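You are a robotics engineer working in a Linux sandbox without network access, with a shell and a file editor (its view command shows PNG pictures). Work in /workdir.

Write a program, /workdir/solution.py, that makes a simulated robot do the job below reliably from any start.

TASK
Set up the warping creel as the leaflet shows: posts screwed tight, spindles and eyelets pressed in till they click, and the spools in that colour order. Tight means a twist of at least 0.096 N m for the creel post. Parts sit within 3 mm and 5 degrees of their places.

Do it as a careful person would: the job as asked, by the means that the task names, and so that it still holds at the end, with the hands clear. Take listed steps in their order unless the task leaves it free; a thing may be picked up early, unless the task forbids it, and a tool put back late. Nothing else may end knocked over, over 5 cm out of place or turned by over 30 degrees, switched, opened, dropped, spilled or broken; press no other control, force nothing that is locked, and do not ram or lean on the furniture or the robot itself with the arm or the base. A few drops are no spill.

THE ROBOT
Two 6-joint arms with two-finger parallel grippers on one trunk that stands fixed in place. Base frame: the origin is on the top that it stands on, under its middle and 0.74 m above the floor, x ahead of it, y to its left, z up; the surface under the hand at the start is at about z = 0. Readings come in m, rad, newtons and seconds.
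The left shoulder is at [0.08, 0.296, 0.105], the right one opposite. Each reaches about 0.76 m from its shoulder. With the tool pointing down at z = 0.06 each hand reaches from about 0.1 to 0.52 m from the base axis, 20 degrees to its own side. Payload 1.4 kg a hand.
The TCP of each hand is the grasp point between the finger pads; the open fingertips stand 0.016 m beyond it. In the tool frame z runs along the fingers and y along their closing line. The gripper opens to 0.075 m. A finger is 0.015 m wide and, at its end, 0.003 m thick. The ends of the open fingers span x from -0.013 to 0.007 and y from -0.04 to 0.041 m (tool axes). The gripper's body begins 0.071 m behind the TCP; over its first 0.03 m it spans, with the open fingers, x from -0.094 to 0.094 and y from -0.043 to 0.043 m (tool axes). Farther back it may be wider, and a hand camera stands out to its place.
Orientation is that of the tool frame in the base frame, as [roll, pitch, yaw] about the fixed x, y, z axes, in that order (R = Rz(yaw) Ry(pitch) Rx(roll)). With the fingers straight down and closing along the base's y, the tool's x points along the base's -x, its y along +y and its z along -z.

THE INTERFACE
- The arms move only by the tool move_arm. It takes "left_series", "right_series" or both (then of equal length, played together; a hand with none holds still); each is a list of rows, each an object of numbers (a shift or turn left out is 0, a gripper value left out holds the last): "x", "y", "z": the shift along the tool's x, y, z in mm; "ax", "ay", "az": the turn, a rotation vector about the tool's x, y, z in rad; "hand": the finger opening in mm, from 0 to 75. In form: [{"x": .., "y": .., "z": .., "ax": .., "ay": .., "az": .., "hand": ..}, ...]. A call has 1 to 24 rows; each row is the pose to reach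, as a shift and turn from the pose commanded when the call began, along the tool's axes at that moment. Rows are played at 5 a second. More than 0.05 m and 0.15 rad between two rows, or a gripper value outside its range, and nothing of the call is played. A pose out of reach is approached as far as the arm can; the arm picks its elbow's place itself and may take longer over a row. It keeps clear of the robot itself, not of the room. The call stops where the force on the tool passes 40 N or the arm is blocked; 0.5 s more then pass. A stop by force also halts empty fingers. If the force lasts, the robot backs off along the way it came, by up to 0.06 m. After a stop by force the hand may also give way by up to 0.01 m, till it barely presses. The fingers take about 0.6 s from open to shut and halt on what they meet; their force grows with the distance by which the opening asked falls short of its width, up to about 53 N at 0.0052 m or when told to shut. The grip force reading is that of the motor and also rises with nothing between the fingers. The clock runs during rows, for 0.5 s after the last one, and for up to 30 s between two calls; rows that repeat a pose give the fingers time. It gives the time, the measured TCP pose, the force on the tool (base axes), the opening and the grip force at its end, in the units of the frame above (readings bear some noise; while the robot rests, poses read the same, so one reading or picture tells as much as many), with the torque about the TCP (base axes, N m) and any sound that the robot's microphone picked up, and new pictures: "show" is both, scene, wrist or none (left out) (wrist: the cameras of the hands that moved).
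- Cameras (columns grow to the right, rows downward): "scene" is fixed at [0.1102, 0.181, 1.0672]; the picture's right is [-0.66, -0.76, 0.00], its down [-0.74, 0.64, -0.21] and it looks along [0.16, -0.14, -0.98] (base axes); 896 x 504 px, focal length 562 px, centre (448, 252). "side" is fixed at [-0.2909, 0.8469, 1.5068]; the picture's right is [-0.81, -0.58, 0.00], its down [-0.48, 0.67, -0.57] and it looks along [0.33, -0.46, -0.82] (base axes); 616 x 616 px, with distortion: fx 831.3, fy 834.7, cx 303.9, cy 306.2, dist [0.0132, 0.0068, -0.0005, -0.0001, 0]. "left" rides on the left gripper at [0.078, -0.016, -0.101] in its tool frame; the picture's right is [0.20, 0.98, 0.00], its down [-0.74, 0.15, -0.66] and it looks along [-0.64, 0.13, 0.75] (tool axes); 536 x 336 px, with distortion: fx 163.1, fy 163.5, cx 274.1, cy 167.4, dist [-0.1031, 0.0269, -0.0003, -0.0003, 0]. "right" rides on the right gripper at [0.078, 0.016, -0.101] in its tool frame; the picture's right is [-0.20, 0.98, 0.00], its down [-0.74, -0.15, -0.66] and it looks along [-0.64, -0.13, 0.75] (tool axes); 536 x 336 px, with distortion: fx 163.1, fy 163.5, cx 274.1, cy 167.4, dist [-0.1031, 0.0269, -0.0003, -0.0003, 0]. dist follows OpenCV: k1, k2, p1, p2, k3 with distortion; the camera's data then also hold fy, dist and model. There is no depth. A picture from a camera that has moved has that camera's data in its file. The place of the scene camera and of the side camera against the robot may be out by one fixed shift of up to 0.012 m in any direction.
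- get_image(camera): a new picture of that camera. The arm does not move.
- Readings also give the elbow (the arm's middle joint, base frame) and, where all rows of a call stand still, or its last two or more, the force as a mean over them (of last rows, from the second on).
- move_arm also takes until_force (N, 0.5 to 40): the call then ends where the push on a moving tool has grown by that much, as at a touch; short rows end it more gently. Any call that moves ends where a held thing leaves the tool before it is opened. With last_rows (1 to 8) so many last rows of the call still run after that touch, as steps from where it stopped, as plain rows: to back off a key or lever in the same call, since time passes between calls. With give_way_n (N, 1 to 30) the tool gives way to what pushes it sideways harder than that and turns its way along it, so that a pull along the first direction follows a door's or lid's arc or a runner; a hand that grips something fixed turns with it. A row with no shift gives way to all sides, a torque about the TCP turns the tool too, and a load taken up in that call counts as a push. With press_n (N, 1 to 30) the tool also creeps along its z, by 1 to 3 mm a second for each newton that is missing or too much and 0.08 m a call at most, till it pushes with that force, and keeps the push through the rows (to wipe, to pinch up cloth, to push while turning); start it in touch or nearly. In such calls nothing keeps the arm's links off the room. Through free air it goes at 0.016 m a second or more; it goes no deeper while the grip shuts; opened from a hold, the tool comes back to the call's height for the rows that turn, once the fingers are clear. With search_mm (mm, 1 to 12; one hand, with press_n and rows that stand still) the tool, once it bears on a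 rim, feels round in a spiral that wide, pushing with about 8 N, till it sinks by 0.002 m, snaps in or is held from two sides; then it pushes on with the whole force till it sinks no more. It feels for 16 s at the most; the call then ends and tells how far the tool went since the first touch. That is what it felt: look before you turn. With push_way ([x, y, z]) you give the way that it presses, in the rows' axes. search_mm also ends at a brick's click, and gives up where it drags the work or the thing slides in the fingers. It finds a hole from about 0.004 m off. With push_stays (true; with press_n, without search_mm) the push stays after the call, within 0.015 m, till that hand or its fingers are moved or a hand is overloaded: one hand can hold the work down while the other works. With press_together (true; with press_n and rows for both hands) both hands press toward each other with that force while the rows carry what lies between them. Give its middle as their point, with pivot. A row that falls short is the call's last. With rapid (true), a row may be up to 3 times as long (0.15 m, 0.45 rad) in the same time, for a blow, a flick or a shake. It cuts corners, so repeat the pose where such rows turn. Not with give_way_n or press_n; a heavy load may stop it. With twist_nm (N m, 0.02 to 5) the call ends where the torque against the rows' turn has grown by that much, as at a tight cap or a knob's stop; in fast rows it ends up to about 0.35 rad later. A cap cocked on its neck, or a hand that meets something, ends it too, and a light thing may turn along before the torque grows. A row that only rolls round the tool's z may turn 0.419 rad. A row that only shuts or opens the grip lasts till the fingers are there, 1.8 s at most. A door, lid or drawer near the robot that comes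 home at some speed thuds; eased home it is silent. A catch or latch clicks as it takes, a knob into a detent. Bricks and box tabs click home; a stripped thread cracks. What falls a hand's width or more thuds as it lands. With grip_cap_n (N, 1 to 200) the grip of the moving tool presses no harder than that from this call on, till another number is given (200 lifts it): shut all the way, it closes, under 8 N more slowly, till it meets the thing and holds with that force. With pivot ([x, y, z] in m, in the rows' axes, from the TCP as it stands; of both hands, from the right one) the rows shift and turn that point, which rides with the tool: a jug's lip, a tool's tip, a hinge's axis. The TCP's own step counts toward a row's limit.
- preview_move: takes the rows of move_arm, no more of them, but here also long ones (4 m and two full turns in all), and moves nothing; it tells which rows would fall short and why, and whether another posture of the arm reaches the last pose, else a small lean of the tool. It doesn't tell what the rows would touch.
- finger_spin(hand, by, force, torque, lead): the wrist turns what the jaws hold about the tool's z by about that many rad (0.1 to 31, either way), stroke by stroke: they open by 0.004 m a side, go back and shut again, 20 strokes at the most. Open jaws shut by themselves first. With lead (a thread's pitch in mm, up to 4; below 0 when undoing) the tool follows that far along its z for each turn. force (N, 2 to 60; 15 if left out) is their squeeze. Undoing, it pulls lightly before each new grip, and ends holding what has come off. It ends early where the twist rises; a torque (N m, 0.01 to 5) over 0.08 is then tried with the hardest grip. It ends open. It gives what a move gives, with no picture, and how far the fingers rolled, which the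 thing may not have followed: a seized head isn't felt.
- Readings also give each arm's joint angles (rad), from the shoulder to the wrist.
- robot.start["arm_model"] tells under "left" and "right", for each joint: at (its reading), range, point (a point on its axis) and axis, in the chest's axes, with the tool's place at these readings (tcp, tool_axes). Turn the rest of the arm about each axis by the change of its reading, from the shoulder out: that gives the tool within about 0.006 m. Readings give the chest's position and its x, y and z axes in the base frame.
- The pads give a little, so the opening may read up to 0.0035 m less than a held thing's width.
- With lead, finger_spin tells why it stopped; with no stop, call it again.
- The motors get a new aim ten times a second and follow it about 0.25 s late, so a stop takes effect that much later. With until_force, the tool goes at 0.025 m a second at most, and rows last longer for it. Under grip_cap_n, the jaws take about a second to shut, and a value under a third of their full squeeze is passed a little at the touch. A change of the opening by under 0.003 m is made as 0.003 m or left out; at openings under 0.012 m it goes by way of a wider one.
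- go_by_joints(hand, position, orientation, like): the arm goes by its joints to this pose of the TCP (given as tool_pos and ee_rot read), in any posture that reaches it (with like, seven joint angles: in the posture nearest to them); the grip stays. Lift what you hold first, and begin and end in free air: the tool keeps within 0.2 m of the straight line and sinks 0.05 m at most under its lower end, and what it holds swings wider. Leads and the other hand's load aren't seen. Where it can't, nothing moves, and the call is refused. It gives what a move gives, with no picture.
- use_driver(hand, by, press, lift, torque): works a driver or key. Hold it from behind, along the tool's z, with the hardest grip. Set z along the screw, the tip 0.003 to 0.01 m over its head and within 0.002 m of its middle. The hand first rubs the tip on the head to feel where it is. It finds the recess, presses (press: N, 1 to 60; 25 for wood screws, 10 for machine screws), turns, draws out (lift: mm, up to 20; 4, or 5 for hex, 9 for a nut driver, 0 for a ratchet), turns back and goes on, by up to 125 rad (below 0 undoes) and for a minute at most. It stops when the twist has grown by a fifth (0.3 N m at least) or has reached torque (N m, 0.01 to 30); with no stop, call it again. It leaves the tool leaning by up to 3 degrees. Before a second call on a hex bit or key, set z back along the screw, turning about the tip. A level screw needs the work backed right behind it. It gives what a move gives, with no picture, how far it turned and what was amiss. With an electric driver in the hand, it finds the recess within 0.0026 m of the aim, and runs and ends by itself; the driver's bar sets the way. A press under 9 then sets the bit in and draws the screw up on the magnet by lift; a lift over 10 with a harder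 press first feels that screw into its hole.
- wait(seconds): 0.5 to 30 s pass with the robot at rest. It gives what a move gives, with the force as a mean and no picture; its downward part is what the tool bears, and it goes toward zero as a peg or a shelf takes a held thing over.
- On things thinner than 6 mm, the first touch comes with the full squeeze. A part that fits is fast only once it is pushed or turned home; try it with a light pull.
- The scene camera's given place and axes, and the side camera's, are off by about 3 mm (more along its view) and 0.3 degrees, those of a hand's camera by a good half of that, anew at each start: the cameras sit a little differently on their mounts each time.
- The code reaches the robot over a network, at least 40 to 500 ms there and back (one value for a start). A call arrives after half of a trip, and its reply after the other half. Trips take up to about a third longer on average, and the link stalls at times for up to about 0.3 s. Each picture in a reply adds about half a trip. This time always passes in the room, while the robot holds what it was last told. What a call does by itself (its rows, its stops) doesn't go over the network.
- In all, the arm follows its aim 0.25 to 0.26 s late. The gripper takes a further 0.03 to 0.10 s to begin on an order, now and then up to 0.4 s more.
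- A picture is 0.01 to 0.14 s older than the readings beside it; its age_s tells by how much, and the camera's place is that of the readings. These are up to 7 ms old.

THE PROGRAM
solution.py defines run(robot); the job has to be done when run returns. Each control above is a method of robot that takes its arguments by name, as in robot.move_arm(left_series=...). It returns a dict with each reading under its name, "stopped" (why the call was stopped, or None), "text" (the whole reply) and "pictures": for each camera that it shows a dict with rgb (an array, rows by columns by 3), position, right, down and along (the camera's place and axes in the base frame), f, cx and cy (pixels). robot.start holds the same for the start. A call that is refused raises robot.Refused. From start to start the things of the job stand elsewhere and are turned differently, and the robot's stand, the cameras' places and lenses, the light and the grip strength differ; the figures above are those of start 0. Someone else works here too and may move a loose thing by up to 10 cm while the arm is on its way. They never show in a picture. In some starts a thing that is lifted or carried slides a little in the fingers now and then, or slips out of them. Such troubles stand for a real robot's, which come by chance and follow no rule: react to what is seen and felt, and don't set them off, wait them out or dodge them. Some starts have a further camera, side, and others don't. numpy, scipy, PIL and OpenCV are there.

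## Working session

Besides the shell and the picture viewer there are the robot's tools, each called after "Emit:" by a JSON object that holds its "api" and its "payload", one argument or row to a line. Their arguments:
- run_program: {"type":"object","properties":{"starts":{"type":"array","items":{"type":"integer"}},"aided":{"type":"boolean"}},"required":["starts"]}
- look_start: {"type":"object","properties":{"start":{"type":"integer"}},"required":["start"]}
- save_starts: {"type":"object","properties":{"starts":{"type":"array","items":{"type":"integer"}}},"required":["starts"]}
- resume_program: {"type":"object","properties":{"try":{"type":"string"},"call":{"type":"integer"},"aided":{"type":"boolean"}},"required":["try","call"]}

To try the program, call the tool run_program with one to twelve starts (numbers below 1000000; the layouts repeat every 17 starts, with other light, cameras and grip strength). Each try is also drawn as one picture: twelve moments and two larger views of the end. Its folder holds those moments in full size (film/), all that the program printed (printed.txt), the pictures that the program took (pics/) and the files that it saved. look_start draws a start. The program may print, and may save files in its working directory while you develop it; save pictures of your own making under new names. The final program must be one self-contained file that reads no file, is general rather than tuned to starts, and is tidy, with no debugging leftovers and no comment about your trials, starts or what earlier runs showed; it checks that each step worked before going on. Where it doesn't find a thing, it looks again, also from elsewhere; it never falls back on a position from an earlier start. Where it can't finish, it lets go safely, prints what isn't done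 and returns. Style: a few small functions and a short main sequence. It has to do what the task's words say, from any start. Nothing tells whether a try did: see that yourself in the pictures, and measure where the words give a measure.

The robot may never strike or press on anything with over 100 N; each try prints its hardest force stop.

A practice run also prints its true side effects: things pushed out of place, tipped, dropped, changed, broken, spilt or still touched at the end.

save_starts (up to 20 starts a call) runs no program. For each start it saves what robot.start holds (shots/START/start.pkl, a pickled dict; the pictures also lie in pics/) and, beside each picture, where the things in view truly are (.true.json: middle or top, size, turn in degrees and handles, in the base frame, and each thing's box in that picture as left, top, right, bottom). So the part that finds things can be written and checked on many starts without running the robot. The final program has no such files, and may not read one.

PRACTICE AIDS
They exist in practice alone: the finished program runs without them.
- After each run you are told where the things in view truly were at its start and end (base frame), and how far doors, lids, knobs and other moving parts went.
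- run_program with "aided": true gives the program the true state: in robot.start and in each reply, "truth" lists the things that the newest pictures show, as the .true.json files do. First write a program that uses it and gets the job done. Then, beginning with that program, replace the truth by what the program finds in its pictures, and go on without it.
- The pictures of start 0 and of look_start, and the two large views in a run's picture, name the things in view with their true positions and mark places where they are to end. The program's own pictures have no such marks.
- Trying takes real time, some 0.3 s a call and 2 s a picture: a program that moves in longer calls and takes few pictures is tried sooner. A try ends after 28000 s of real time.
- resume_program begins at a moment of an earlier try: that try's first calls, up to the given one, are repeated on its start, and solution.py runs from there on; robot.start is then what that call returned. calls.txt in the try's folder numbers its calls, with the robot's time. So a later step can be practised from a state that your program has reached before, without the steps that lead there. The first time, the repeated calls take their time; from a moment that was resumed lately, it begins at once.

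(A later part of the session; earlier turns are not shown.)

```bash
cd /workdir; cat src/c2_find.py src/d_arm.py
```

```text
from c_track import *

# ---------------------------------------------------------------- finding things in pictures

COLOURS = ('blue', 'red', 'yellow', 'white')
UPRIGHT, LYING, UPSIDE_DOWN = (0, 0), (90 * DEG, 7 * DEG), (180 * DEG, 0)
# The tilts (with their spread) at which a kind of thing may be met.
STANCES = {'leaflet': [(30 * DEG, 0.3 * DEG)], 'post': [UPRIGHT, UPRIGHT, LYING], 'spindle': [LYING, LYING, LYING, UPRIGHT],
           'eyelet': [LYING, LYING, LYING, UPRIGHT, UPSIDE_DOWN], **dict.fromkeys(COLOURS, [UPRIGHT, UPRIGHT, LYING])}
FIELD = np.array([[-0.05, -0.65], [0.68, 1.0]])
CELL = 5 * MM
GRID = np.stack(np.meshgrid(*(np.arange(lo + CELL / 2, hi, CELL) for lo, hi in FIELD.T), [0]), -1)[:, :, 0]
RIVALS = TINTS[[COLOUR[name] for name in ('table', 'cherry', 'birch', 'china', 'blue', 'red', 'yellow')]]


def in_field(points):
    return ((points[..., :2] > FIELD[0]) & (points[..., :2] < FIELD[1])).all(-1)


def bare_table(view):
    """The cells of the grid at which a view shows the bare table."""
    pixels = view.project(GRID)
    return view.shows(pixels) & (view.sample(view.table(), pixels, cv2.INTER_NEAREST) > 0)


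def on_map(grid, points):
    """Values of a map of the field at points."""
    size = np.array(grid.shape[::-1])
    cell = np.clip((points[..., :2] - FIELD[0]) / (FIELD[1] - FIELD[0]) * size, 0, size - 1).astype(int)
    return grid[cell[..., 1], cell[..., 0]]


class Ground:
    """The height of the table and of the flat things on it."""

    def __init__(self, world):
        self.heights = np.zeros(np.rint((FIELD[1] - FIELD[0]) / MM).astype(int)[::-1], np.float32)
        tops = [apply(thing.pose, [(lo[0], lo[1], hi[2]), (hi[0], lo[1], hi[2]), hi, (lo[0], hi[1], hi[2])])
                for thing in world.things if thing.pose[2, 2] > 0.99 for lo, hi in thing.shape.boxes]
        for top in sorted((top for top in tops if top[0, 2] < 0.06), key=lambda top: top[0, 2]):
            cv2.fillConvexPoly(self.heights, np.rint((top[:, :2] - FIELD[0]) / MM).astype(np.int32), float(top[:, 2].mean()))

    def at(self, points):
        return on_map(self.heights, points)

    def rest(self, shape, places):
        """Poses of a shape let down at places (x, y, yaw, tilt); an upright peg is taken to stand in a hole."""
        m = pose(places[:, :3] * [1, 1, 0], Z * places[:, 2:3]) @ pose((0, 0, 0), Y * places[:, 3:4])
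        if shape.rods:
            z, radius = np.array([(z, r) for z0, z1, r, _ in shape.rods for z in np.linspace(z0, z1, 5)]).T
            axis = apply(m, z[:, None] * Z)
            m[:, 2, 3] = (self.at(axis) + radius * np.abs(np.sin(places[:, 3:4])) - axis[..., 2]).max(1)
        m[:, 2, 3] = np.where(np.cos(places[:, 3]) > 0.8, self.at(places), m[:, 2, 3])
        return m


class Clues:
    """The edges of a view that the known things don't account for, next to pixels of a shape's colour."""

    def __init__(self, world, view, shape):
        self.view, self.shape, size = view, shape, view.mask.shape[::-1]
        grid = np.stack(np.meshgrid(*(np.arange(1.5, n, 4) for n in size)), -1)
        rays = view.rays(grid)
        depth, colour = world.cast(view.pose[:3, 3], rays)
        depth = np.minimum(depth, 9)
        self.depth, within, paper = (cv2.resize(a.reshape(grid.shape[:2]).astype(np.float32), size) for a in
                                     (depth, in_field(view.pose[:3, 3] + rays * depth[:, None]), colour == COLOUR['label']))
        self.known = view.mask | (paper > 0.1)
        self.explain(world, world.seen)
        self.table, bare, smooth = np.zeros_like(view.mask), view.table() * (within > 0.5), view.balanced()
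        if bare.any():
            cv2.fillConvexPoly(self.table, cv2.convexHull(cv2.findNonZero(bare)), 1)
        self.table = cv2.dilate(self.table, np.ones((25, 25))) * (within > 0.5)
        tint, light = chroma(smooth), smooth.mean(2) - LEVELS[shape.colour].mean()
        own, *others = (np.square(tint - each) @ np.ones(3, np.float32) for each in (TINTS[shape.colour], *RIVALS))
        vivid = float(norm(TINTS[shape.colour]))
        self.likeness = np.exp(-0.5 * (own / (0.13 + 0.3 * vivid) ** 2 + np.maximum(own - np.min(others, 0), 0) / 0.2 ** 2
                                       + np.minimum(light + 0.45, 0) ** 2 / (0.15 + 0.8 * vivid) ** 2)) * (paper < 0.1)
        dx, dy = (cv2.Scharr(view.log, -1, *order) / 32 for order in ((1, 0), (0, 1)))
        field = np.stack([(dx * dx - dy * dy).sum(2), 2 * (dx * dy).sum(2)], -1) / ((dx * dx + dy * dy).sum(2) + 0.07 ** 2)[..., None]
        field *= (cv2.dilate(self.likeness, np.ones((5, 5))) * (self.known == 0))[..., None]
        self.field, self.blur = field, None

    def explain(self, world, things):
        """Rule out the edges of these things as clues."""
        if things:
            edges = Edges(world, self.view, things)
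            for pixel, normal, length in zip(edges.pixels, edges.normal, edges.length):
                ends = np.rint(pixel + np.outer([-0.6, 0.6], normal[::-1] * [1, -1]) * length).astype(int)
                cv2.line(self.known, tuple(ends[0]), tuple(ends[1]), 1, 2)

    def blurred(self, blur):
        if blur != self.blur:
            self.blur, self.soft = blur, np.clip(cv2.GaussianBlur(self.field, (0, 0), blur) * (0.75 + 0.6 * blur), -1, 1)
        return self.soft

    def sees(self, points, pixels):
        behind = norm(points - self.view.pose[:3, 3], axis=-1) - self.view.sample(self.depth, pixels)
        return self.view.shows(pixels) & (behind < 0.008)

    def filling(self, poses):
        """For each pose how many points of the core the view should show, and how many have the right colour."""
        points = apply(poses, self.shape.core)
        pixels = self.view.project(points)
        shown = self.sees(points, pixels)
        return np.stack([shown.sum(1), (shown * np.minimum(2 * self.view.sample(self.likeness, pixels), 1)).sum(1)])

    def support(self, poses, blur):
        """For each pose the length of outline that the view should show, and how much of it it does show."""
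        view, rows, out = self.view, self.shape.sketch, np.zeros((2, len(poses)))
        inside = view.shows(view.project(apply(poses, rows[::9, :3]))).any(1)
        poses = poses[inside]
        eye = np.einsum('nji,nj->ni', poses[:, :3, :3], view.pose[:3, 3] - poses[:, :3, 3])
        if self.shape.rods:
            poses, eye = poses @ about_z(np.arctan2(eye[:, 1], eye[:, 0])), np.c_[norm(eye[:, :2], axis=1), 0 * eye[:, 0], eye[:, 2]]
        sight = eye[:, None] - rows[:, :3]
        faces = np.stack([(sight * rows[:, 6:9]).sum(2), (sight * rows[:, 9:12]).sum(2)]) / norm(sight, axis=2)
        facing = (faces.max(0) > 0.12) * np.where((faces.min(0) > 0.2) & bool(self.shape.rods), 0.4, 1)
        points = apply(poses, rows[:, :3])
        pixels = view.project(points)
        along = view.project(apply(poses, rows[:, :3] + rows[:, 3:6])) - pixels
        length = norm(along, axis=2) + 1e-6
        c, s = np.moveaxis(along, -1, 0) / length
        field, fresh = view.sample(self.blurred(blur), pixels), view.sample(self.known, pixels, cv2.INTER_NEAREST) == 0
        response = field[..., 0] * (s * s - c * c) - field[..., 1] * 2 * c * s
        if self.shape.rods:
            across = unit(view.project(apply(poses, rows[:, :3] + MM * (rows[:, 6:9] + rows[:, 9:12]))) - pixels) * (0.8 + blur)
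            step = view.sample(self.likeness, pixels - across) - view.sample(self.likeness, pixels + across)
            response = np.maximum(response, np.minimum(1.3 * step, 1) - 0.2)
        weight = facing * self.sees(points, pixels) * np.minimum(length, 6) / 6
        out[:, inside] = (weight * np.where(fresh, 1, 0.5)).sum(1), (weight * fresh * response).sum(1)
        return out

    def guesses(self, ground, stances, rng, n=3000):
        """Places (x, y, yaw, tilt, its spread) at which a piece of the shape's outline would lie on an edge of the view."""
        view, field = self.view, self.blurred(1.5)
        odds = (np.square(field).sum(2) * self.table).ravel().astype(float) + 1e-12
        row, column = np.unravel_index(rng.choice(len(odds), n, p=odds / odds.sum()), self.table.shape)
        pixels, angle = np.c_[column, row].astype(float), np.arctan2(*field[row, column].T[::-1]) / 2 + np.pi / 2
        rays, beside = (r / np.maximum(-r[:, 2:], 0.05) for r in (view.rays(pixels), view.rays(pixels + heading(angle)[:, :2])))
        tilt, sway = np.array(stances)[rng.integers(len(stances), size=n)].T
        tilt = tilt + sway * rng.normal(size=n)
        piece = self.shape.sketch[rng.integers(len(self.shape.sketch), size=n)]
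        tangent = np.einsum('nij,nj->ni', pose((0, 0, 0), Y * tilt[:, None])[:, :3, :3], piece[:, 3:6])
        yaw = np.arctan2(*(beside - rays).T[1::-1]) - np.arctan2(*tangent.T[1::-1]) + np.pi * rng.integers(2, size=n)
        places = np.c_[view.pose[:2, 3] + rays[:, :2] * view.pose[2, 3], yaw, tilt, sway]
        for _ in range(2):
            points = apply(ground.rest(self.shape, places), piece[:, None, :3])[:, 0]
            places[:, :2] += view.pose[:2, 3] + rays[:, :2] * (view.pose[2, 3] - points[:, 2:]) - points[:, :2]
        return places


class Search:
    """A search in some views for things of a kind that aren't yet known."""

    def __init__(self, world, views, kind, keep=48):
        self.world, self.shape, self.ground = world, SHAPES[kind], Ground(world)
        self.clues = [Clues(world, view, self.shape) for view in views]
        self.plain = cv2.GaussianBlur((world.bare | (self.ground.at(GRID) > 0)).astype(np.float32), (0, 0), 0.03 / CELL)
        self.rng, (lo, hi) = world.rng, self.shape.bounds
        self.ends, self.size = np.array([lo, hi]) * (Z if self.shape.rods else 1), norm(hi - lo)
        seeds = []
        for clue in self.clues:
            places = clue.guesses(self.ground, STANCES.get(kind, [UPRIGHT]), self.rng)
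            seeds.append(self.choose(places, keep, 1.5, [clue]))
        self.places = np.vstack(seeds)
        for blur, step, share in ((3, 5, 2), (3, 3.5, 1), (1.5, 2.5, 1), (1.5, 1.5, 0.7), (0.7, 1, 0.5), (0.7, 0.5, 0.5)):
            self.places = self.choose(self.places, int(share * keep), blur)
            for _ in range(3):
                self.improve(blur, step * MM)

    def support(self, places, blur, clues=None):
        poses = self.ground.rest(self.shape, places)
        support = sum(clue.support(poses, blur) for clue in clues or self.clues)
        if self.shape.rods:
            shown, right = sum(clue.filling(poses) for clue in self.clues)
            support[1] *= (0.3 + 0.7 * right / (shown + 1)) * np.clip(2.5 * on_map(self.plain, places) - 0.5, 0, 1)
        return support

    def merit(self, places, *arguments):
        return np.where(in_field(places), [-0.25, 1] @ self.support(places, *arguments), -np.inf)

    def choose(self, places, n, *arguments):
        """The best places, no two of them alike."""
        marks, chosen = apply(self.ground.rest(self.shape, places), self.ends), []
        for i in np.argsort(-self.merit(places, *arguments))[:12 * n]:
            if len(chosen) < n and (norm(marks[chosen] - marks[i], axis=2).max(1) > 0.008 + 0.08 * self.size).all():
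                chosen.append(i)
        return places[chosen]

    def improve(self, blur, step, n=8):
        tries, rng = np.repeat(self.places[:, None], n, 1), self.rng
        slide = heading(tries[:, 1, 2] + np.pi / 2 * rng.integers(2, size=len(tries)))[:, :2]
        tries[:, 1, :2] += slide * rng.normal(size=(len(tries), 1)) * 0.15 * self.size
        moves = rng.normal(size=tries.shape) * step * (np.arange(n) > 1)[:, None]
        tries[..., :3] += moves[..., :3] * [1, 1, 1.5 / self.size]
        tries[..., 3] += moves[..., 3] * 200 * tries[..., 4]
        self.places = tries[np.arange(len(tries)), self.merit(tries.reshape(-1, 5), blur).reshape(-1, n).argmax(1)]

    def best(self):
        """The likeliest pose that is left, with the outline that the views should show of it and do show."""
        for clue in self.clues:
            clue.explain(self.world, [thing for thing in self.world.things if thing.shape is self.shape])
        poses, merit = self.ground.rest(self.shape, self.places), self.merit(self.places, 0.7)
        if self.shape.rods:
            for thing in self.world.seen:
                merit[(thing.shape.distance(apply(inv(thing.pose) @ poses, self.shape.core[-3:])) < -MM).any(1)] = -np.inf
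        i = merit.argmax()
        return poses[i], *self.support(self.places[i:i + 1], 0.7)[:, 0] * np.isfinite(merit[i])
from c2_find import *

# ---------------------------------------------------------------- the arms

MASSES = ((1, (0, 0, 0.13), 1.2), (2, (0.12, 0, 0.055), 1.0), (3, (0.06, 0, 0.05), 0.47), (4, (0, 0, 0), 0.4),
          (5, (0.06, 0, -0.013), 0.5))
FRICTION = np.array([0.22, 0.47, 0.6, 0.45, 0.4, 0.38]) * DEG
STIFFNESS = np.array([80, 80, 80, 10, 10, 10])
# An arm's unknowns: shift and turn of its foot, and for each joint its offset, its give for a N m and its play.
ARM_MEAN = np.r_[spread(5, 0, -1, 0, -0.3, 0), np.array([0, 0, 0, 0.5, 0, 0, 0, .05, .06, .8, 1.2, 1, .2, .05, 0, 0, 0, 0]) * DEG]
ARM_DOUBT = np.r_[spread(12, 8, 5, .5, .6, .6), np.array([.8, .8, .8, 2.5, 1.6, 1.6, 0, .05, .06, .4, .6, .6, .1, .05, .05, .1, .1, .1]) * DEG]
HAND_DOUBT = spread(0.6, 0.6, 0.6, 0.17, 0.17, 0.17)


def joint_moments(frames, point, force):
    """Moment about each joint of a force at a point."""
    return np.stack([(np.cross(point - m[..., :3, 3], force) * (m[..., :3, :3] @ axis)).sum(-1)
                     for m, axis in zip(frames, AXES)], -1)


def weight_moments(frames):
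    return sum(joint_moments(frames, frames[i][..., :3, :3] @ centre + frames[i][..., :3, 3], -9.81 * mass * Z)
               * (np.arange(6) <= i) for i, centre, mass in MASSES)


def between(a, b, step, turn):
    """Poses on the straight way from a to b, no more than a step and a turn apart."""
    move = twist(inv(a) @ b)
    n = int(max(norm(move[:3]) / step, norm(move[3:]) / turn)) + 1
    share = np.arange(1, n + 1)[:, None] / n
    return a @ pose(share * move[:3], share * move[3:])


def picture_pose(picture):
    return frame(picture['position'], picture['right'], picture['along'])


class Arm(Node):
    """An arm: where its tool truly is for a posture as read, and the moves that take it to a posture."""

    def __init__(self, world, robot, side):
        super().__init__(world, np.eye(4), ARM_DOUBT)
        self.robot, self.side, self.error, self.held, self.clicks = robot, side, ARM_MEAN.copy(), None, 0
        self.hand = Node(world, np.eye(4), HAND_DOUBT, self)
        self.aim = self.reading(robot.start)
        self.q, self.slack, self.way = inverse(self.aim, side), np.zeros(6), np.zeros(6)
        self.camera = Node(world, inv(self.aim) @ picture_pose(robot.start['pictures'][side]),
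                           spread(1.5, 1.5, 1.5, 0.2, 0.2, 0.2), self.hand)
        self.read(robot.start)

    @property
    def other(self):
        return next(arm for arm in self.world.arms if arm is not self)

    def reading(self, reply):
        return pose(reply[self.side + '_tool_pos'], Rotation.from_euler('xyz', reply[self.side + '_ee_rot']).as_rotvec())

    def read(self, reply):
        q = inverse(self.reading(reply), self.side)
        keep = np.exp(-norm(q - self.q) / 0.6)
        self.world.forget(self.hand, keep, HAND_DOUBT * np.sqrt(1 - keep ** 2))
        self.hand.local = pose(*np.split(keep * twist(self.hand.local), 2))
        self.slack = np.clip(self.slack + (q - self.q) / (0.2 * DEG), -1, 1)
        self.q, self.reply, self.opening = q, reply, reply[self.side + '_opening']
        self.strain = np.nan_to_num(inverse(self.aim, self.side) - q)
        self.force = np.array(reply.get(self.side + '_mean force', reply[self.side + '_wrist_force']))
        self.shift(0)

    def foot(self):
        return pose(SHOULDER[self.side] + self.error[:3], self.error[3:6]) @ pose(-SHOULDER[self.side])

    def bend(self, q, load=0):
        """How far the joints truly stand from their readings."""
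        offset, give, play = self.error[6:].reshape(3, 6)
        return offset + give * (weight_moments(link_frames(q, self.side)) + load) - play * self.slack

    def frames(self, q, load=0):
        """True frames of the links and the tool at postures q."""
        foot = self.foot()
        return [foot @ m for m in link_frames(q + self.bend(q, load), self.side)]

    def tool(self, q):
        return self.frames(q)[-1] @ self.hand.local

    def posture(self, tool):
        """Joint readings that truly put the tool at these poses; NaN where out of reach."""
        real = inverse(inv(self.foot()) @ tool @ inv(self.hand.local), self.side)
        return real - self.bend(np.nan_to_num(real) - self.error[6:12])

    def shift(self, step):
        self.error = self.error + step
        self.links = self.frames(self.q, STIFFNESS * (np.clip(self.strain, -1.5 * FRICTION, 1.5 * FRICTION) - self.strain))
        self.local = self.links[-1]

    def sensitivity(self):
        turn, tcp = self.local[:3, :3], self.local[:3, 3]
        axes = [*np.eye(3), *(m[:3, :3] @ axis for m, axis in zip(self.links, AXES))]
        points = [SHOULDER[self.side]] * 3 + [m[:3, 3] for m in self.links]
        turns = np.array([np.r_[np.cross(a, tcp - p) @ turn, a @ turn] for a, p in zip(axes, points)]).T
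        joints = turns[:, 3:]
        return np.hstack([np.vstack([turn.T, np.zeros((3, 3))]), turns,
                          joints * weight_moments(self.links), -joints * self.slack])

    def balls(self, q, opening=None):
        """Centres (for each posture) and radii of the balls that fill the hand and the links."""
        frames = self.frames(q)
        groups = [(frames[-1], hand_balls(self.side, self.opening if opening is None else opening))]
        groups += [(frames[i], balls) for i, balls in LINK_BALLS.items()]
        return (np.concatenate([apply(m, balls[:, :3]) for m, balls in groups], -2),
                np.concatenate([balls[:, 3] for _, balls in groups]))

    def call(self, aims, opening=None, **options):
        """Play up to 24 aims for the tool, as read; tells whether all were played."""
        steps = [twist(inv(self.aim) @ m) * np.repeat([1000, 1], 3) for m in aims]
        grip = {} if opening is None else {'hand': float(np.clip(opening / MM, 0, 75))}
        rows = [dict(zip(('x', 'y', 'z', 'ax', 'ay', 'az'), step.tolist()), **grip) for step in steps]
        reply = self.robot.move_arm(**{self.side + '_series': rows}, **options)
        self.clicks += 'snap' in reply['text'] or 'click' in reply['text']
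        whole = not reply['stopped'] and 'out of reach' not in reply['text']
        self.aim = aims[-1] if whole else self.reading(reply)
        self.read(reply)
        return whole

    def play(self, postures, opening=None, rest=1, **options):
        """Go through postures, aiming beyond each by what friction holds back."""
        aims = []
        for before, q in zip([self.q, *postures], postures):
            self.way = np.clip(self.way + (q - before) / (0.12 * DEG), -1, 1)
            aims.append(forward(np.clip(q + FRICTION * self.way, LOW + 0.003, HIGH - 0.003), self.side))
        return self.steer(aims + aims[-1:] * rest, opening, **options)

    def steer(self, aims, opening=None, **options):
        """Play any number of aims, with rows put between those that lie too far apart."""
        rows = []
        for before, aim in zip([self.aim, *aims], aims):
            rows += list(between(before, aim, 0.045, 0.14))
        return all(self.call(rows[i:i + 24], opening, **options) for i in range(0, len(rows), 24))

    def move(self, tool, step=12 * MM, **options):
        """Take the tool straight to a true pose; tells whether it could."""
        postures = self.line(tool, step)
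        return bool((joint_room(postures) > 0).all()) and self.play(postures, **options)

    def grip(self, opening, force=200):
        return self.call([self.aim] * (6 if opening == 0 else 3), opening, grip_cap_n=force)

    def sweep(self, a, b, step=35 * MM):
        """Postures from a to b, close enough together to be rows."""
        fine = np.linspace(a, b, 41)
        m = forward(fine, self.side)
        turn = Rotation.from_matrix(np.swapaxes(m[:-1, :3, :3], 1, 2) @ m[1:, :3, :3]).magnitude()
        cost = np.r_[0, np.cumsum(np.maximum(norm(np.diff(m[:, :3, 3], axis=0), axis=1) / step, turn / 0.115) + 1e-9)]
        return a + (b - a) * np.interp(np.linspace(0, cost[-1], int(cost[-1]) + 2)[1:], cost, np.linspace(0, 1, 41))[:, None]

    def line(self, tool, step=12 * MM):
        """Postures that take the tool straight to a true pose."""
        return self.posture(between(self.hand.pose, tool, step, 0.1))
```

```bash
cd /workdir; cat src/e_plan.py src/f_grasp.py
```

```text
from d_arm import *

# ---------------------------------------------------------------- keeping clear

DOWN = np.diag([-1.0, 1, -1, 1])
TRANSIT = 25 * MM
WEIGHTS = np.array([1, 1, 1, 0.5, 0.5, 0.25])


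def ball_gap(a, a_radii, b, b_radii):
    square = (a * a).sum(-1)[..., None] + (b * b).sum(-1)[..., None, :] - 2 * a @ np.swapaxes(b, -1, -2)
    return (np.sqrt(np.maximum(square, 0)) - a_radii[:, None] - b_radii).min((-1, -2))


def solid_gap(things, centres, radii, limit=0.06):
    """For each set of balls the least gap to the things and the table, up to a limit."""
    gaps = np.minimum(centres[..., 2] - radii, limit)
    reach = np.array([centres.reshape(-1, 3).min(0), centres.reshape(-1, 3).max(0)]) + np.outer([-1, 1], [radii.max() + limit] * 3)
    for thing in things:
        m, (lo, hi) = thing.pose, thing.shape.bounds
        if (np.abs(apply(m, (lo + hi) / 2) - reach.mean(0)) > (np.abs(m[:3, :3]) @ (hi - lo) + reach[1] - reach[0]) / 2).any():
            continue
        local = apply(inv(m), centres)
        near = np.maximum(lo - local, local - hi).max(-1) - radii < gaps
        gaps[near] = np.minimum(gaps[near], thing.shape.distance(local[near]) - np.broadcast_to(radii, near.shape)[near])
    return gaps.min(-1)


def clearance(arm, q, opening=None, ignore=(), load=None, alone=False):
    """Least gap of the arm to anything, at postures q; load is a shape and its pose in the hand."""
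    frames, world = arm.frames(q), arm.world
    things = [thing for thing in world.things if thing not in ignore and thing is not arm.held]
    hand = hand_balls(arm.side, arm.opening if opening is None else opening)
    hand[2 * len(FINGER):, 3] += 4 * MM
    if load:
        balls = load[0].balls
        hand = np.vstack([hand, np.c_[apply(load[1], balls[:, :3]), balls[:, 3]]])
    centres, radii = apply(frames[-1], hand[:, :3]), hand[:, 3]
    links = np.concatenate([apply(frames[i], balls[:, :3]) for i, balls in LINK_BALLS.items()], -2)
    link_radii = np.concatenate([balls[:, 3] for balls in LINK_BALLS.values()])
    outer = (hand[:, 2] > -0.125) & ((np.arange(len(hand)) % 3 == 0) | (radii > 0.015))
    gaps = [solid_gap(things, centres, radii),
            solid_gap([thing for thing in things if thing.kind != 'foot'], links, link_radii + 10 * MM),
            ball_gap(centres[:, outer], radii[outer], links[:, :10], link_radii[:10])]
    if not alone:
        gaps.append(ball_gap(np.concatenate([centres[:, outer], links], 1), np.r_[radii[outer], link_radii] + 15 * MM,
                             *(part[::2] for part in arm.other.balls(arm.other.q))))
    return np.min(gaps, 0)


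def load_of(arm):
    return arm.held and (arm.held.shape, inv(arm.hand.pose) @ arm.held.pose)


def usable(q):
    """Postures within the joints' ranges and not too near the shoulder's axis or a stretched elbow."""
    with np.errstate(invalid='ignore'):
        wrist = (LINKS[1, 0] + LINKS[2, 2] * np.sin(q[..., 1]) + norm(LINKS[3]) * np.sin(q[..., 1] + q[..., 2] + 1.3306)
                 + LINKS[4, 0] * np.cos(q[..., 1:4].sum(-1)))
        return (joint_room(q) > 0.03) & (wrist > 0.05) & (q[..., 2] > -1.1)


def detours(arm, start, goal):
    """Postures that a way from start to goal might pass through."""
    rng, tools = np.random.default_rng(0), []
    for m in (arm.tool(start), arm.tool(goal)):
        inward = unit((SHOULDER[arm.side] - m[:3, 3]) * [1, 1, 0])
        tools += [pose(Z * up + back * inward) @ m for up in (0.04, 0.08, 0.14, 0.2) for back in (0, 0.05)]
        tools += [m @ pose(step) for step in (-0.05 * X, 0.09 * X, -0.05 * Z, -0.09 * Z)]
    return np.vstack([np.clip(arm.posture(np.array(tools)), LOW + 0.05, HIGH - 0.05),
                      [q - up * np.array([0, 1, 0.3, 0, 0, 0]) for q in (start, goal, (start + goal) / 2) for up in (0.15, 0.3, 0.5)],
                      start + rng.uniform(-0.2, 1.2, (60, 6)) * (goal - start) + rng.normal([0, -0.3, -0.2, 0, 0, 0], 0.25, (60, 6))])


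def route(arm, goal, opening, margin, slope):
    """Corners of a way through free air to a posture, or None; the gap kept grows by slope from both ends."""
    load, ends = load_of(arm), np.array([arm.q, goal])
    gaps, places = clearance(arm, ends, opening, load=load), forward(ends, arm.side)

    def free(a, b):
        q = np.linspace(a, b, 3 * len(arm.sweep(a, b)) + 4)
        m = forward(q, arm.side)[:, None]
        away = norm((m - places)[..., :3, 3], axis=-1) + 0.03 * norm((m - places)[..., :3, :3], axis=(-1, -2))
        wanted = np.minimum((gaps - 4 * MM + slope * away).min(1), margin)
        return (usable(q) | (away.min(1) < 0.05)).all() and all(
            (clearance(arm, q[k::3], opening, load=load) >= wanted[k::3]).all() for k in (1, 2, 0))

    if free(*ends):
        return [goal]
    vias = detours(arm, *ends)
    vias = vias[usable(vias)]
    points = np.vstack([ends, vias[clearance(arm, vias, opening, load=load) > 0.6 * margin]])
    length = norm((points[:, None] - points) * WEIGHTS, axis=-1) ** 1.3 + 0.1
    checked = np.eye(len(points), dtype=bool)
    for _ in range(150):
        way, before = [1], dijkstra(length, indices=0, return_predecessors=True)[1]
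        while way[0] > 0:
            way.insert(0, before[way[0]])
        if way[0] < 0:
            break
        for a, b in zip(way, way[1:]):
            if not (checked[a, b] or free(points[a], points[b])):
                length[a, b] = length[b, a] = 0
                break
            checked[a, b] = checked[b, a] = True
        else:
            return list(points[way[1:]])
    return None


def travel(arm, goal, opening=None):
    """Go through free air to a posture; tells whether the arm got there."""
    if joint_room(goal) <= 0:
        return False
    for margin, slope, step in ((TRANSIT, 0.2, 35 * MM), (0.5 * TRANSIT, 0.06, 18 * MM)):
        corners = route(arm, goal, max(arm.opening, opening or 0), margin, slope)
        if corners:
            rows = [q for a, b in zip([arm.q] + corners, corners) for q in (*arm.sweep(a, b, step), b)]
            return arm.play(rows, opening, rest=0)
    return False


def effort(arm, q):
    return norm((q - arm.q) * WEIGHTS, axis=-1)


def viewpoints(arm, target, distance, eyes, slant=0.0):
    """Free postures from which the hand's camera sees a point above its fingers, from another side than the eyes."""
    rng, n = arm.world.rng, 1500
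    lean = heading(rng.uniform(0, 2 * np.pi, n)) * (slant + 0.7 * np.sqrt(rng.uniform(0, 1, n)))[:, None]
    eye = pose(target, lean) @ about_z(rng.uniform(0, 2 * np.pi, n)) @ pose(Z * distance) @ DOWN
    q = arm.posture(eye @ pose((0, 0, 0), rng.normal([-0.4, 0, 0], [0.06, 0.1, 0], (n, 3))) @ inv(arm.camera.local))
    good = np.flatnonzero(usable(q) & (joint_room(q) > 0.08))[:120]
    if len(good):
        good = good[clearance(arm, q[good], 0.075, load=load_of(arm)) > TRANSIT]
    rays, steps = -eye[good, :3, 2], np.linspace(0.025, distance, 14)
    cost = 0.3 * effort(arm, q[good]) + (1 - rays[:, 2]) * (not slant)
    cost += 2 * (arm.world.cast(target + 0.02 * Z * (not slant), rays)[0] < distance)
    cost += 2 * (ball_gap(target + rays[:, None] * steps[:, None], 0.15 * steps, *arm.other.balls(arm.other.q)) < 0)
    for other in eyes:
        cost += 3 * np.maximum(0.45 + slant - norm(np.cross(rays, unit(other - target)), axis=1), 0)
    return q[good[np.argsort(cost)]]
from e_plan import *

# ---------------------------------------------------------------- choosing a grasp

PAD, HOVER, LIFT = -3 * MM, 9 * MM, 25 * MM
Grip = namedtuple('Grip', 'spots reaches width spare force entry release tilt')
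# For each kind of thing: the spots (x, z) at which to hold it, how far beyond the TCP these may lie, its width, the spare
# opening, the squeeze, its heights over home as it enters its seat and as it is let go, and its tilt when put down.
GRIPS = {'post': Grip([(0, z) for z in (0.12, 0.135, 0.1, 0.08)], (0.006, 0.0105), 0.02, 0.022, 35, 0.01, 0.003, 90 * DEG),
         'spindle': Grip([(0, z) for z in (0.035, 0.02, 0.05, 0.07)], (0.008, 0.0115), 0.012, 0.016, 35, 0.016, 0.002, 95.3 * DEG),
         'eyelet': Grip([(0, 0.0065), (0, 0.0085)], (0.007, 0.009, 0.011), 0.019, 0.012, 25, 0.014, 0.005, 90 * DEG),
         'rail': Grip([(x, 0.011) for x in (0, 0.03, -0.03, 0.06, -0.06, 0.09, -0.09, 0.115, -0.115, 0.135, -0.135)],
                      (0.008,), 0.03, 0.014, 55, 0.01, 0.003, 0),
         **dict.fromkeys(COLOURS, Grip([(0, z) for z in (0.05, 0.06, 0.035)], (0.006,), 0.046, 0.014, 20, 0.086, 0.002, 0))}
# The hold is the tool in the frame of the thing, once that frame is turned by the turn.
Grasp = namedtuple('Grasp', 'merit arm hold opening turn')


def grasp_pose(spot, lean, reach):
    """The tool in the frame of a thing that it holds."""
    return pose((spot[0], 0, spot[1]), Y * lean) @ DOWN @ pose((-PAD, 0, -reach))


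def fits_hand(thing, holds):
    return thing.shape.distance(apply(holds, PALM[:, :3])).min(-1) > 0.016


def ease(arm, tools, opening, rise, ignore, least):
    """How well each of these tool poses, and the way straight up from it, suits the arm; -inf where it won't do."""
    merit = np.full(tools.shape[:-2], -np.inf)
    good = (np.abs(tools[..., 2, 1]) < 0.4) & (tools[..., 2, 2] < 0.1)
    good[good] = joint_room(inverse(inv(arm.foot()) @ tools[good], arm.side)) > -0.1
    if not good.any():
        return merit
    q = arm.posture(pose(Z * np.array([0, 3 * MM, rise / 2, rise])[:, None, None]) @ tools[good])
    fine, gaps = usable(q).all(0), np.zeros(q.shape[:2])
    for k in range(4):
        for part in np.array_split(np.flatnonzero(fine), fine.sum() // 200 + 1) if fine.any() else []:
            gaps[k, part] = clearance(arm, q[k, part], opening, ignore, alone=True)
        fine &= gaps[k] > least
    gap = gaps[1:].min(0)
    value = (np.minimum(gap, 5 * MM) / MM + np.minimum(gap, 15 * MM) / (10 * MM) + 12 * np.minimum(joint_room(q).min(0), 0.12)
             - 3 * np.abs(tools[good][:, 2, 1]) - tools[good][:, 2, 2])
    merit[good] = np.where(fine, value, -np.inf)
    return merit


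def rate(arm, thing, places, holds, spare=0.7, rise=LIFT, step=10, least=0.5 * MM):
    """For each place of a thing and each hold, the merit of the best turn of the thing, and that turn."""
    turns, grip = about_z(np.arange(0, 360, step if thing.shape.rods else 180) * DEG), GRIPS[thing.kind]
    if thing.shape.boxes:
        turns = np.vstack([turns @ pose((0, 0, 0), X * roll * DEG) for roll in (0, 3, -3, 6, -6)])
    merit = ease(arm, places[..., None, None, :, :] @ turns @ holds[:, None], grip.width + spare * grip.spare, rise, [thing], least)
    merit -= 30 * np.abs(turns[:, 2, 1])
    return merit.max(-1), turns[merit.argmax(-1)]


def rate_at_seat(arm, thing, seat, holds, **options):
    grip = GRIPS[thing.kind]
    return rate(arm, thing, seat.at(grip.release), holds, rise=grip.entry + HOVER - grip.release, **options)


class Reach:
    """The ways in which one arm can take a thing from where it is."""

    def __init__(self, arm, thing):
        self.arm, self.thing, self.grip = arm, thing, GRIPS[thing.kind]
        holds, cost, reach = map(np.array, zip(*[
            (grasp_pose(spot, lean * DEG, reach), 0.3 * i + 150 * reach, reach) for i, spot in enumerate(self.grip.spots)
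            for reach in self.grip.reaches for lean in range(-130, 131, 5)]))
        clear = fits_hand(thing, holds)
        self.holds, self.cost, self.plain = holds[clear], cost[clear], np.flatnonzero(reach[clear] == reach.max())

    @cached_property
    def picks(self):
        """The merit and turn of each hold where the thing is, and the opening; in a tight place that is narrower."""
        best, where = None, self.thing.pose
        for spare, least in ((1, 0.5 * MM), (0.4, 0), (0.3, -3 * MM)):
            merit, turns = rate(self.arm, self.thing, where, self.holds, spare, LIFT, 20 if where[2, 2] > 0.9 else 10, least)
            merit = merit - self.cost - 3 * (1 - spare)
            if best is None or merit.max() > best[0].max():
                best = merit, turns, self.grip.width + spare * self.grip.spare
            if best[0].max() > 1:
                break
        return best

    def grasp(self, merit, i):
        return Grasp(merit, self.arm, self.holds[i], self.picks[2], self.picks[1][i])

    def direct(self, seat):
        """The best grasp that takes the thing to its seat, or None."""
        picks, best = self.picks[0], None
        order = np.argsort(-picks)[:np.isfinite(picks).sum()]
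        for batch in np.array_split(order, len(order) // 16 + 1) if len(order) else []:
            if best and best.merit > picks[batch[0]] + 8:
                break
            merit = picks[batch] + rate_at_seat(self.arm, self.thing, seat, self.holds[batch])[0]
            if merit.max() > (best.merit if best else -np.inf):
                best = self.grasp(merit.max(), batch[merit.argmax()])
        return best

    def varied(self, merits):
        """A few of the best holds, no two with the same lean."""
        chosen = []
        for i in np.argsort(-merits)[:np.isfinite(merits).sum()]:
            if (self.holds[chosen, :3, 2] @ self.holds[i, :3, 2] < np.cos(12 * DEG)).all():
                chosen.append(i)
        return np.array(chosen[:8 if self.grip.tilt else 3], int)


def resting_places(thing, n=400):
    """Poses in which a thing can be put down in the open, on the bare table or in a tray."""
    world, ground, size = thing.world, Ground(thing.world), norm(np.diff(thing.shape.bounds, axis=0))
    height = ground.at(GRID)
    flat = (world.bare & (height == 0)) | (np.abs(height - TRAY_FLOOR) < MM)
    spots = GRID[cv2.distanceTransform(flat.astype(np.uint8), cv2.DIST_L2, 3) * CELL > min(size / 2 + 0.012, 0.05)]
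    spots = spots[np.min([norm(spots - at, axis=1) for at in SHOULDER.values()], 0) < 0.5]
    places = np.c_[spots[world.rng.integers(len(spots), size=n), :2], world.rng.uniform(0, 2 * np.pi, n), [GRIPS[thing.kind].tilt] * n]
    places[:, :2] -= heading(places[:, 2])[:, :2] * np.sin(places[:, 3:]) * thing.shape.bounds.mean(0)[2]
    poses, balls = ground.rest(thing.shape, places), thing.shape.balls
    others = [other for other in world.things if other is not thing]
    return poses[solid_gap(others, apply(poses, balls[:, :3]) + 0.008 * Z, balls[:, 3]) > 0.006]


def by_way_of_rest(reaches, seat):
    """Grasps that take a thing to a resting place from which it can be taken to its seat, each with that place."""
    thing, grip = reaches[0].thing, reaches[0].grip
    places, step = resting_places(thing), 180 if grip.tilt else 40
    onward = np.full(len(places), -np.inf)
    for reach in reaches:
        puts = np.full(len(reach.cost), -np.inf)
        puts[reach.plain] = rate_at_seat(reach.arm, thing, seat, reach.holds[reach.plain], step=20)[0] - reach.cost[reach.plain]
        holds = reach.varied(puts)
        if len(holds):
            onward = np.maximum(onward, (rate(reach.arm, thing, places, reach.holds[holds], 1, step=step)[0] + puts[holds]).max(1))
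    onward -= 2 * norm(places[:, :3, 3] - thing.pose[:3, 3], axis=1)
    options = []
    for batch in np.array_split(np.argsort(-onward), len(places) // 40 + 1):
        for reach in reaches:
            holds = reach.varied(reach.picks[0])
            if len(holds):
                puts = rate(reach.arm, thing, places[batch], reach.holds[holds], step=step)[0]
                merit = onward[batch, None] + reach.picks[0][holds] + puts - 18
                i, k = np.unravel_index(merit.argmax(), merit.shape)
                options.append((reach.grasp(merit[i, k], holds[k]), places[batch[i]]))
        if any(np.isfinite(grasp.merit) for grasp, _ in options):
            break
    return options


def plan(thing, seat):
    """A grasp for a thing, and the place at which it is to be put down first, if it can't go straight to its seat."""
    reaches = [Reach(arm, thing) for arm in thing.world.arms]
    options = [(grasp, None) for grasp in (reach.direct(seat) for reach in reaches) if grasp]
    if not any(grasp.merit > 10 for grasp, _ in options):
        options += by_way_of_rest(reaches, seat)
    return max((option for option in options if np.isfinite(option[0].merit)), key=lambda option: option[0].merit, default=(None, None))


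def stand_off(arm, tool, opening, distance=0.035):
    """The pose near this one from which the open hand has the clearest straight way to it."""
    ways = unit(np.array([Z, -tool[:3, 2], Z - tool[:3, 2], tool[:3, 0], tool[:3, 0] + Z, -tool[:3, 0] + Z, -tool[:3, 0]]))
    poses = pose(ways[:, None] * np.linspace(0.25, 1, 4)[:, None] * distance) @ tool
    q = arm.posture(poses)
    gaps = np.where(usable(q), clearance(arm, np.nan_to_num(q).reshape(-1, 6), opening).reshape(-1, 4), -1)
    merit = np.minimum(gaps.min(1), 4 * MM) + 0.1 * np.minimum(gaps[:, -1], 10 * MM) - 0.1 * MM * np.arange(len(ways))
    return poses[merit.argmax(), -1] if merit.max() > -0.5 else tool


def stroke(arm, post, hold):
    """The longest run of postures in which the hand turns clockwise with a post."""
    q = arm.posture(post.pose @ about_z(-np.arange(0, 720, 6.5) * DEG) @ hold)
    good = usable(q)
    if good.any():
        good[good] = clearance(arm, q[good], 0.04, [post], alone=True) > 6 * MM
    return q[max((run[good[run]] for run in np.split(np.arange(len(q)), np.flatnonzero(~good))), key=len)]


def turning_hold(post):
    """The arm and the hold that give the longest strokes with a post."""
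    holds = [grasp_pose((0, height), lean * DEG, 0) for lean in (0, -8, -16, -24, 8, 16, 24) for height in (0.125, 0.11, 0.09)]
    return max(((arm, hold) for arm in post.world.arms for hold in holds if fits_hand(post, hold)),
               key=lambda option: min(len(stroke(option[0], post, option[1])), 30) - 15 * abs(option[1][0, 2]))


def yielding(arm, q, point):
    """How far beyond postures q the joints have to be aimed for each newton that bears down on a point."""
    moments = joint_moments(link_frames(q, arm.side), apply(inv(arm.foot()), point), -Z)
    return moments * (1 / STIFFNESS + np.abs(arm.error[12:18]))


def push_poses(arm, point, force, n=1500):
    """Tool poses about a point in which the shut fingertips can bear down on it with a force, and what each costs."""
    rng = arm.world.rng
    turns = pose((0, 0, 0), heading(rng.uniform(0, 2 * np.pi, n)) * rng.uniform(0, 0.8, (n, 1))) @ about_z(rng.uniform(0, 2 * np.pi, n)) @ DOWN
    tools = turns @ pose(np.clip(5 * turns[:, 2, :3], -1, 1) * [0.007, 0.003, 0] - [-0.002, 0, 0.016])
    q = arm.posture(pose(point + np.array([0, 0.016])[:, None, None] * Z) @ tools)
    good = usable(q).all(0)
    tools, q = tools[good], q[0, good]
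    offsets = force * yielding(arm, q, point) if len(q) else q
    cost = np.where(joint_room(q + offsets) > 0.02, norm(offsets, axis=1) + 0.1 * tools[:, 2, 2], np.inf)
    best = np.argsort(cost)[:min(np.isfinite(cost).sum(), 40)]
    return [(cost[i], arm, tools[i]) for i in best if clearance(arm, arm.posture(pose(point + 0.012 * Z) @ tools[i])[None], 0, alone=True) > 7 * MM]
```

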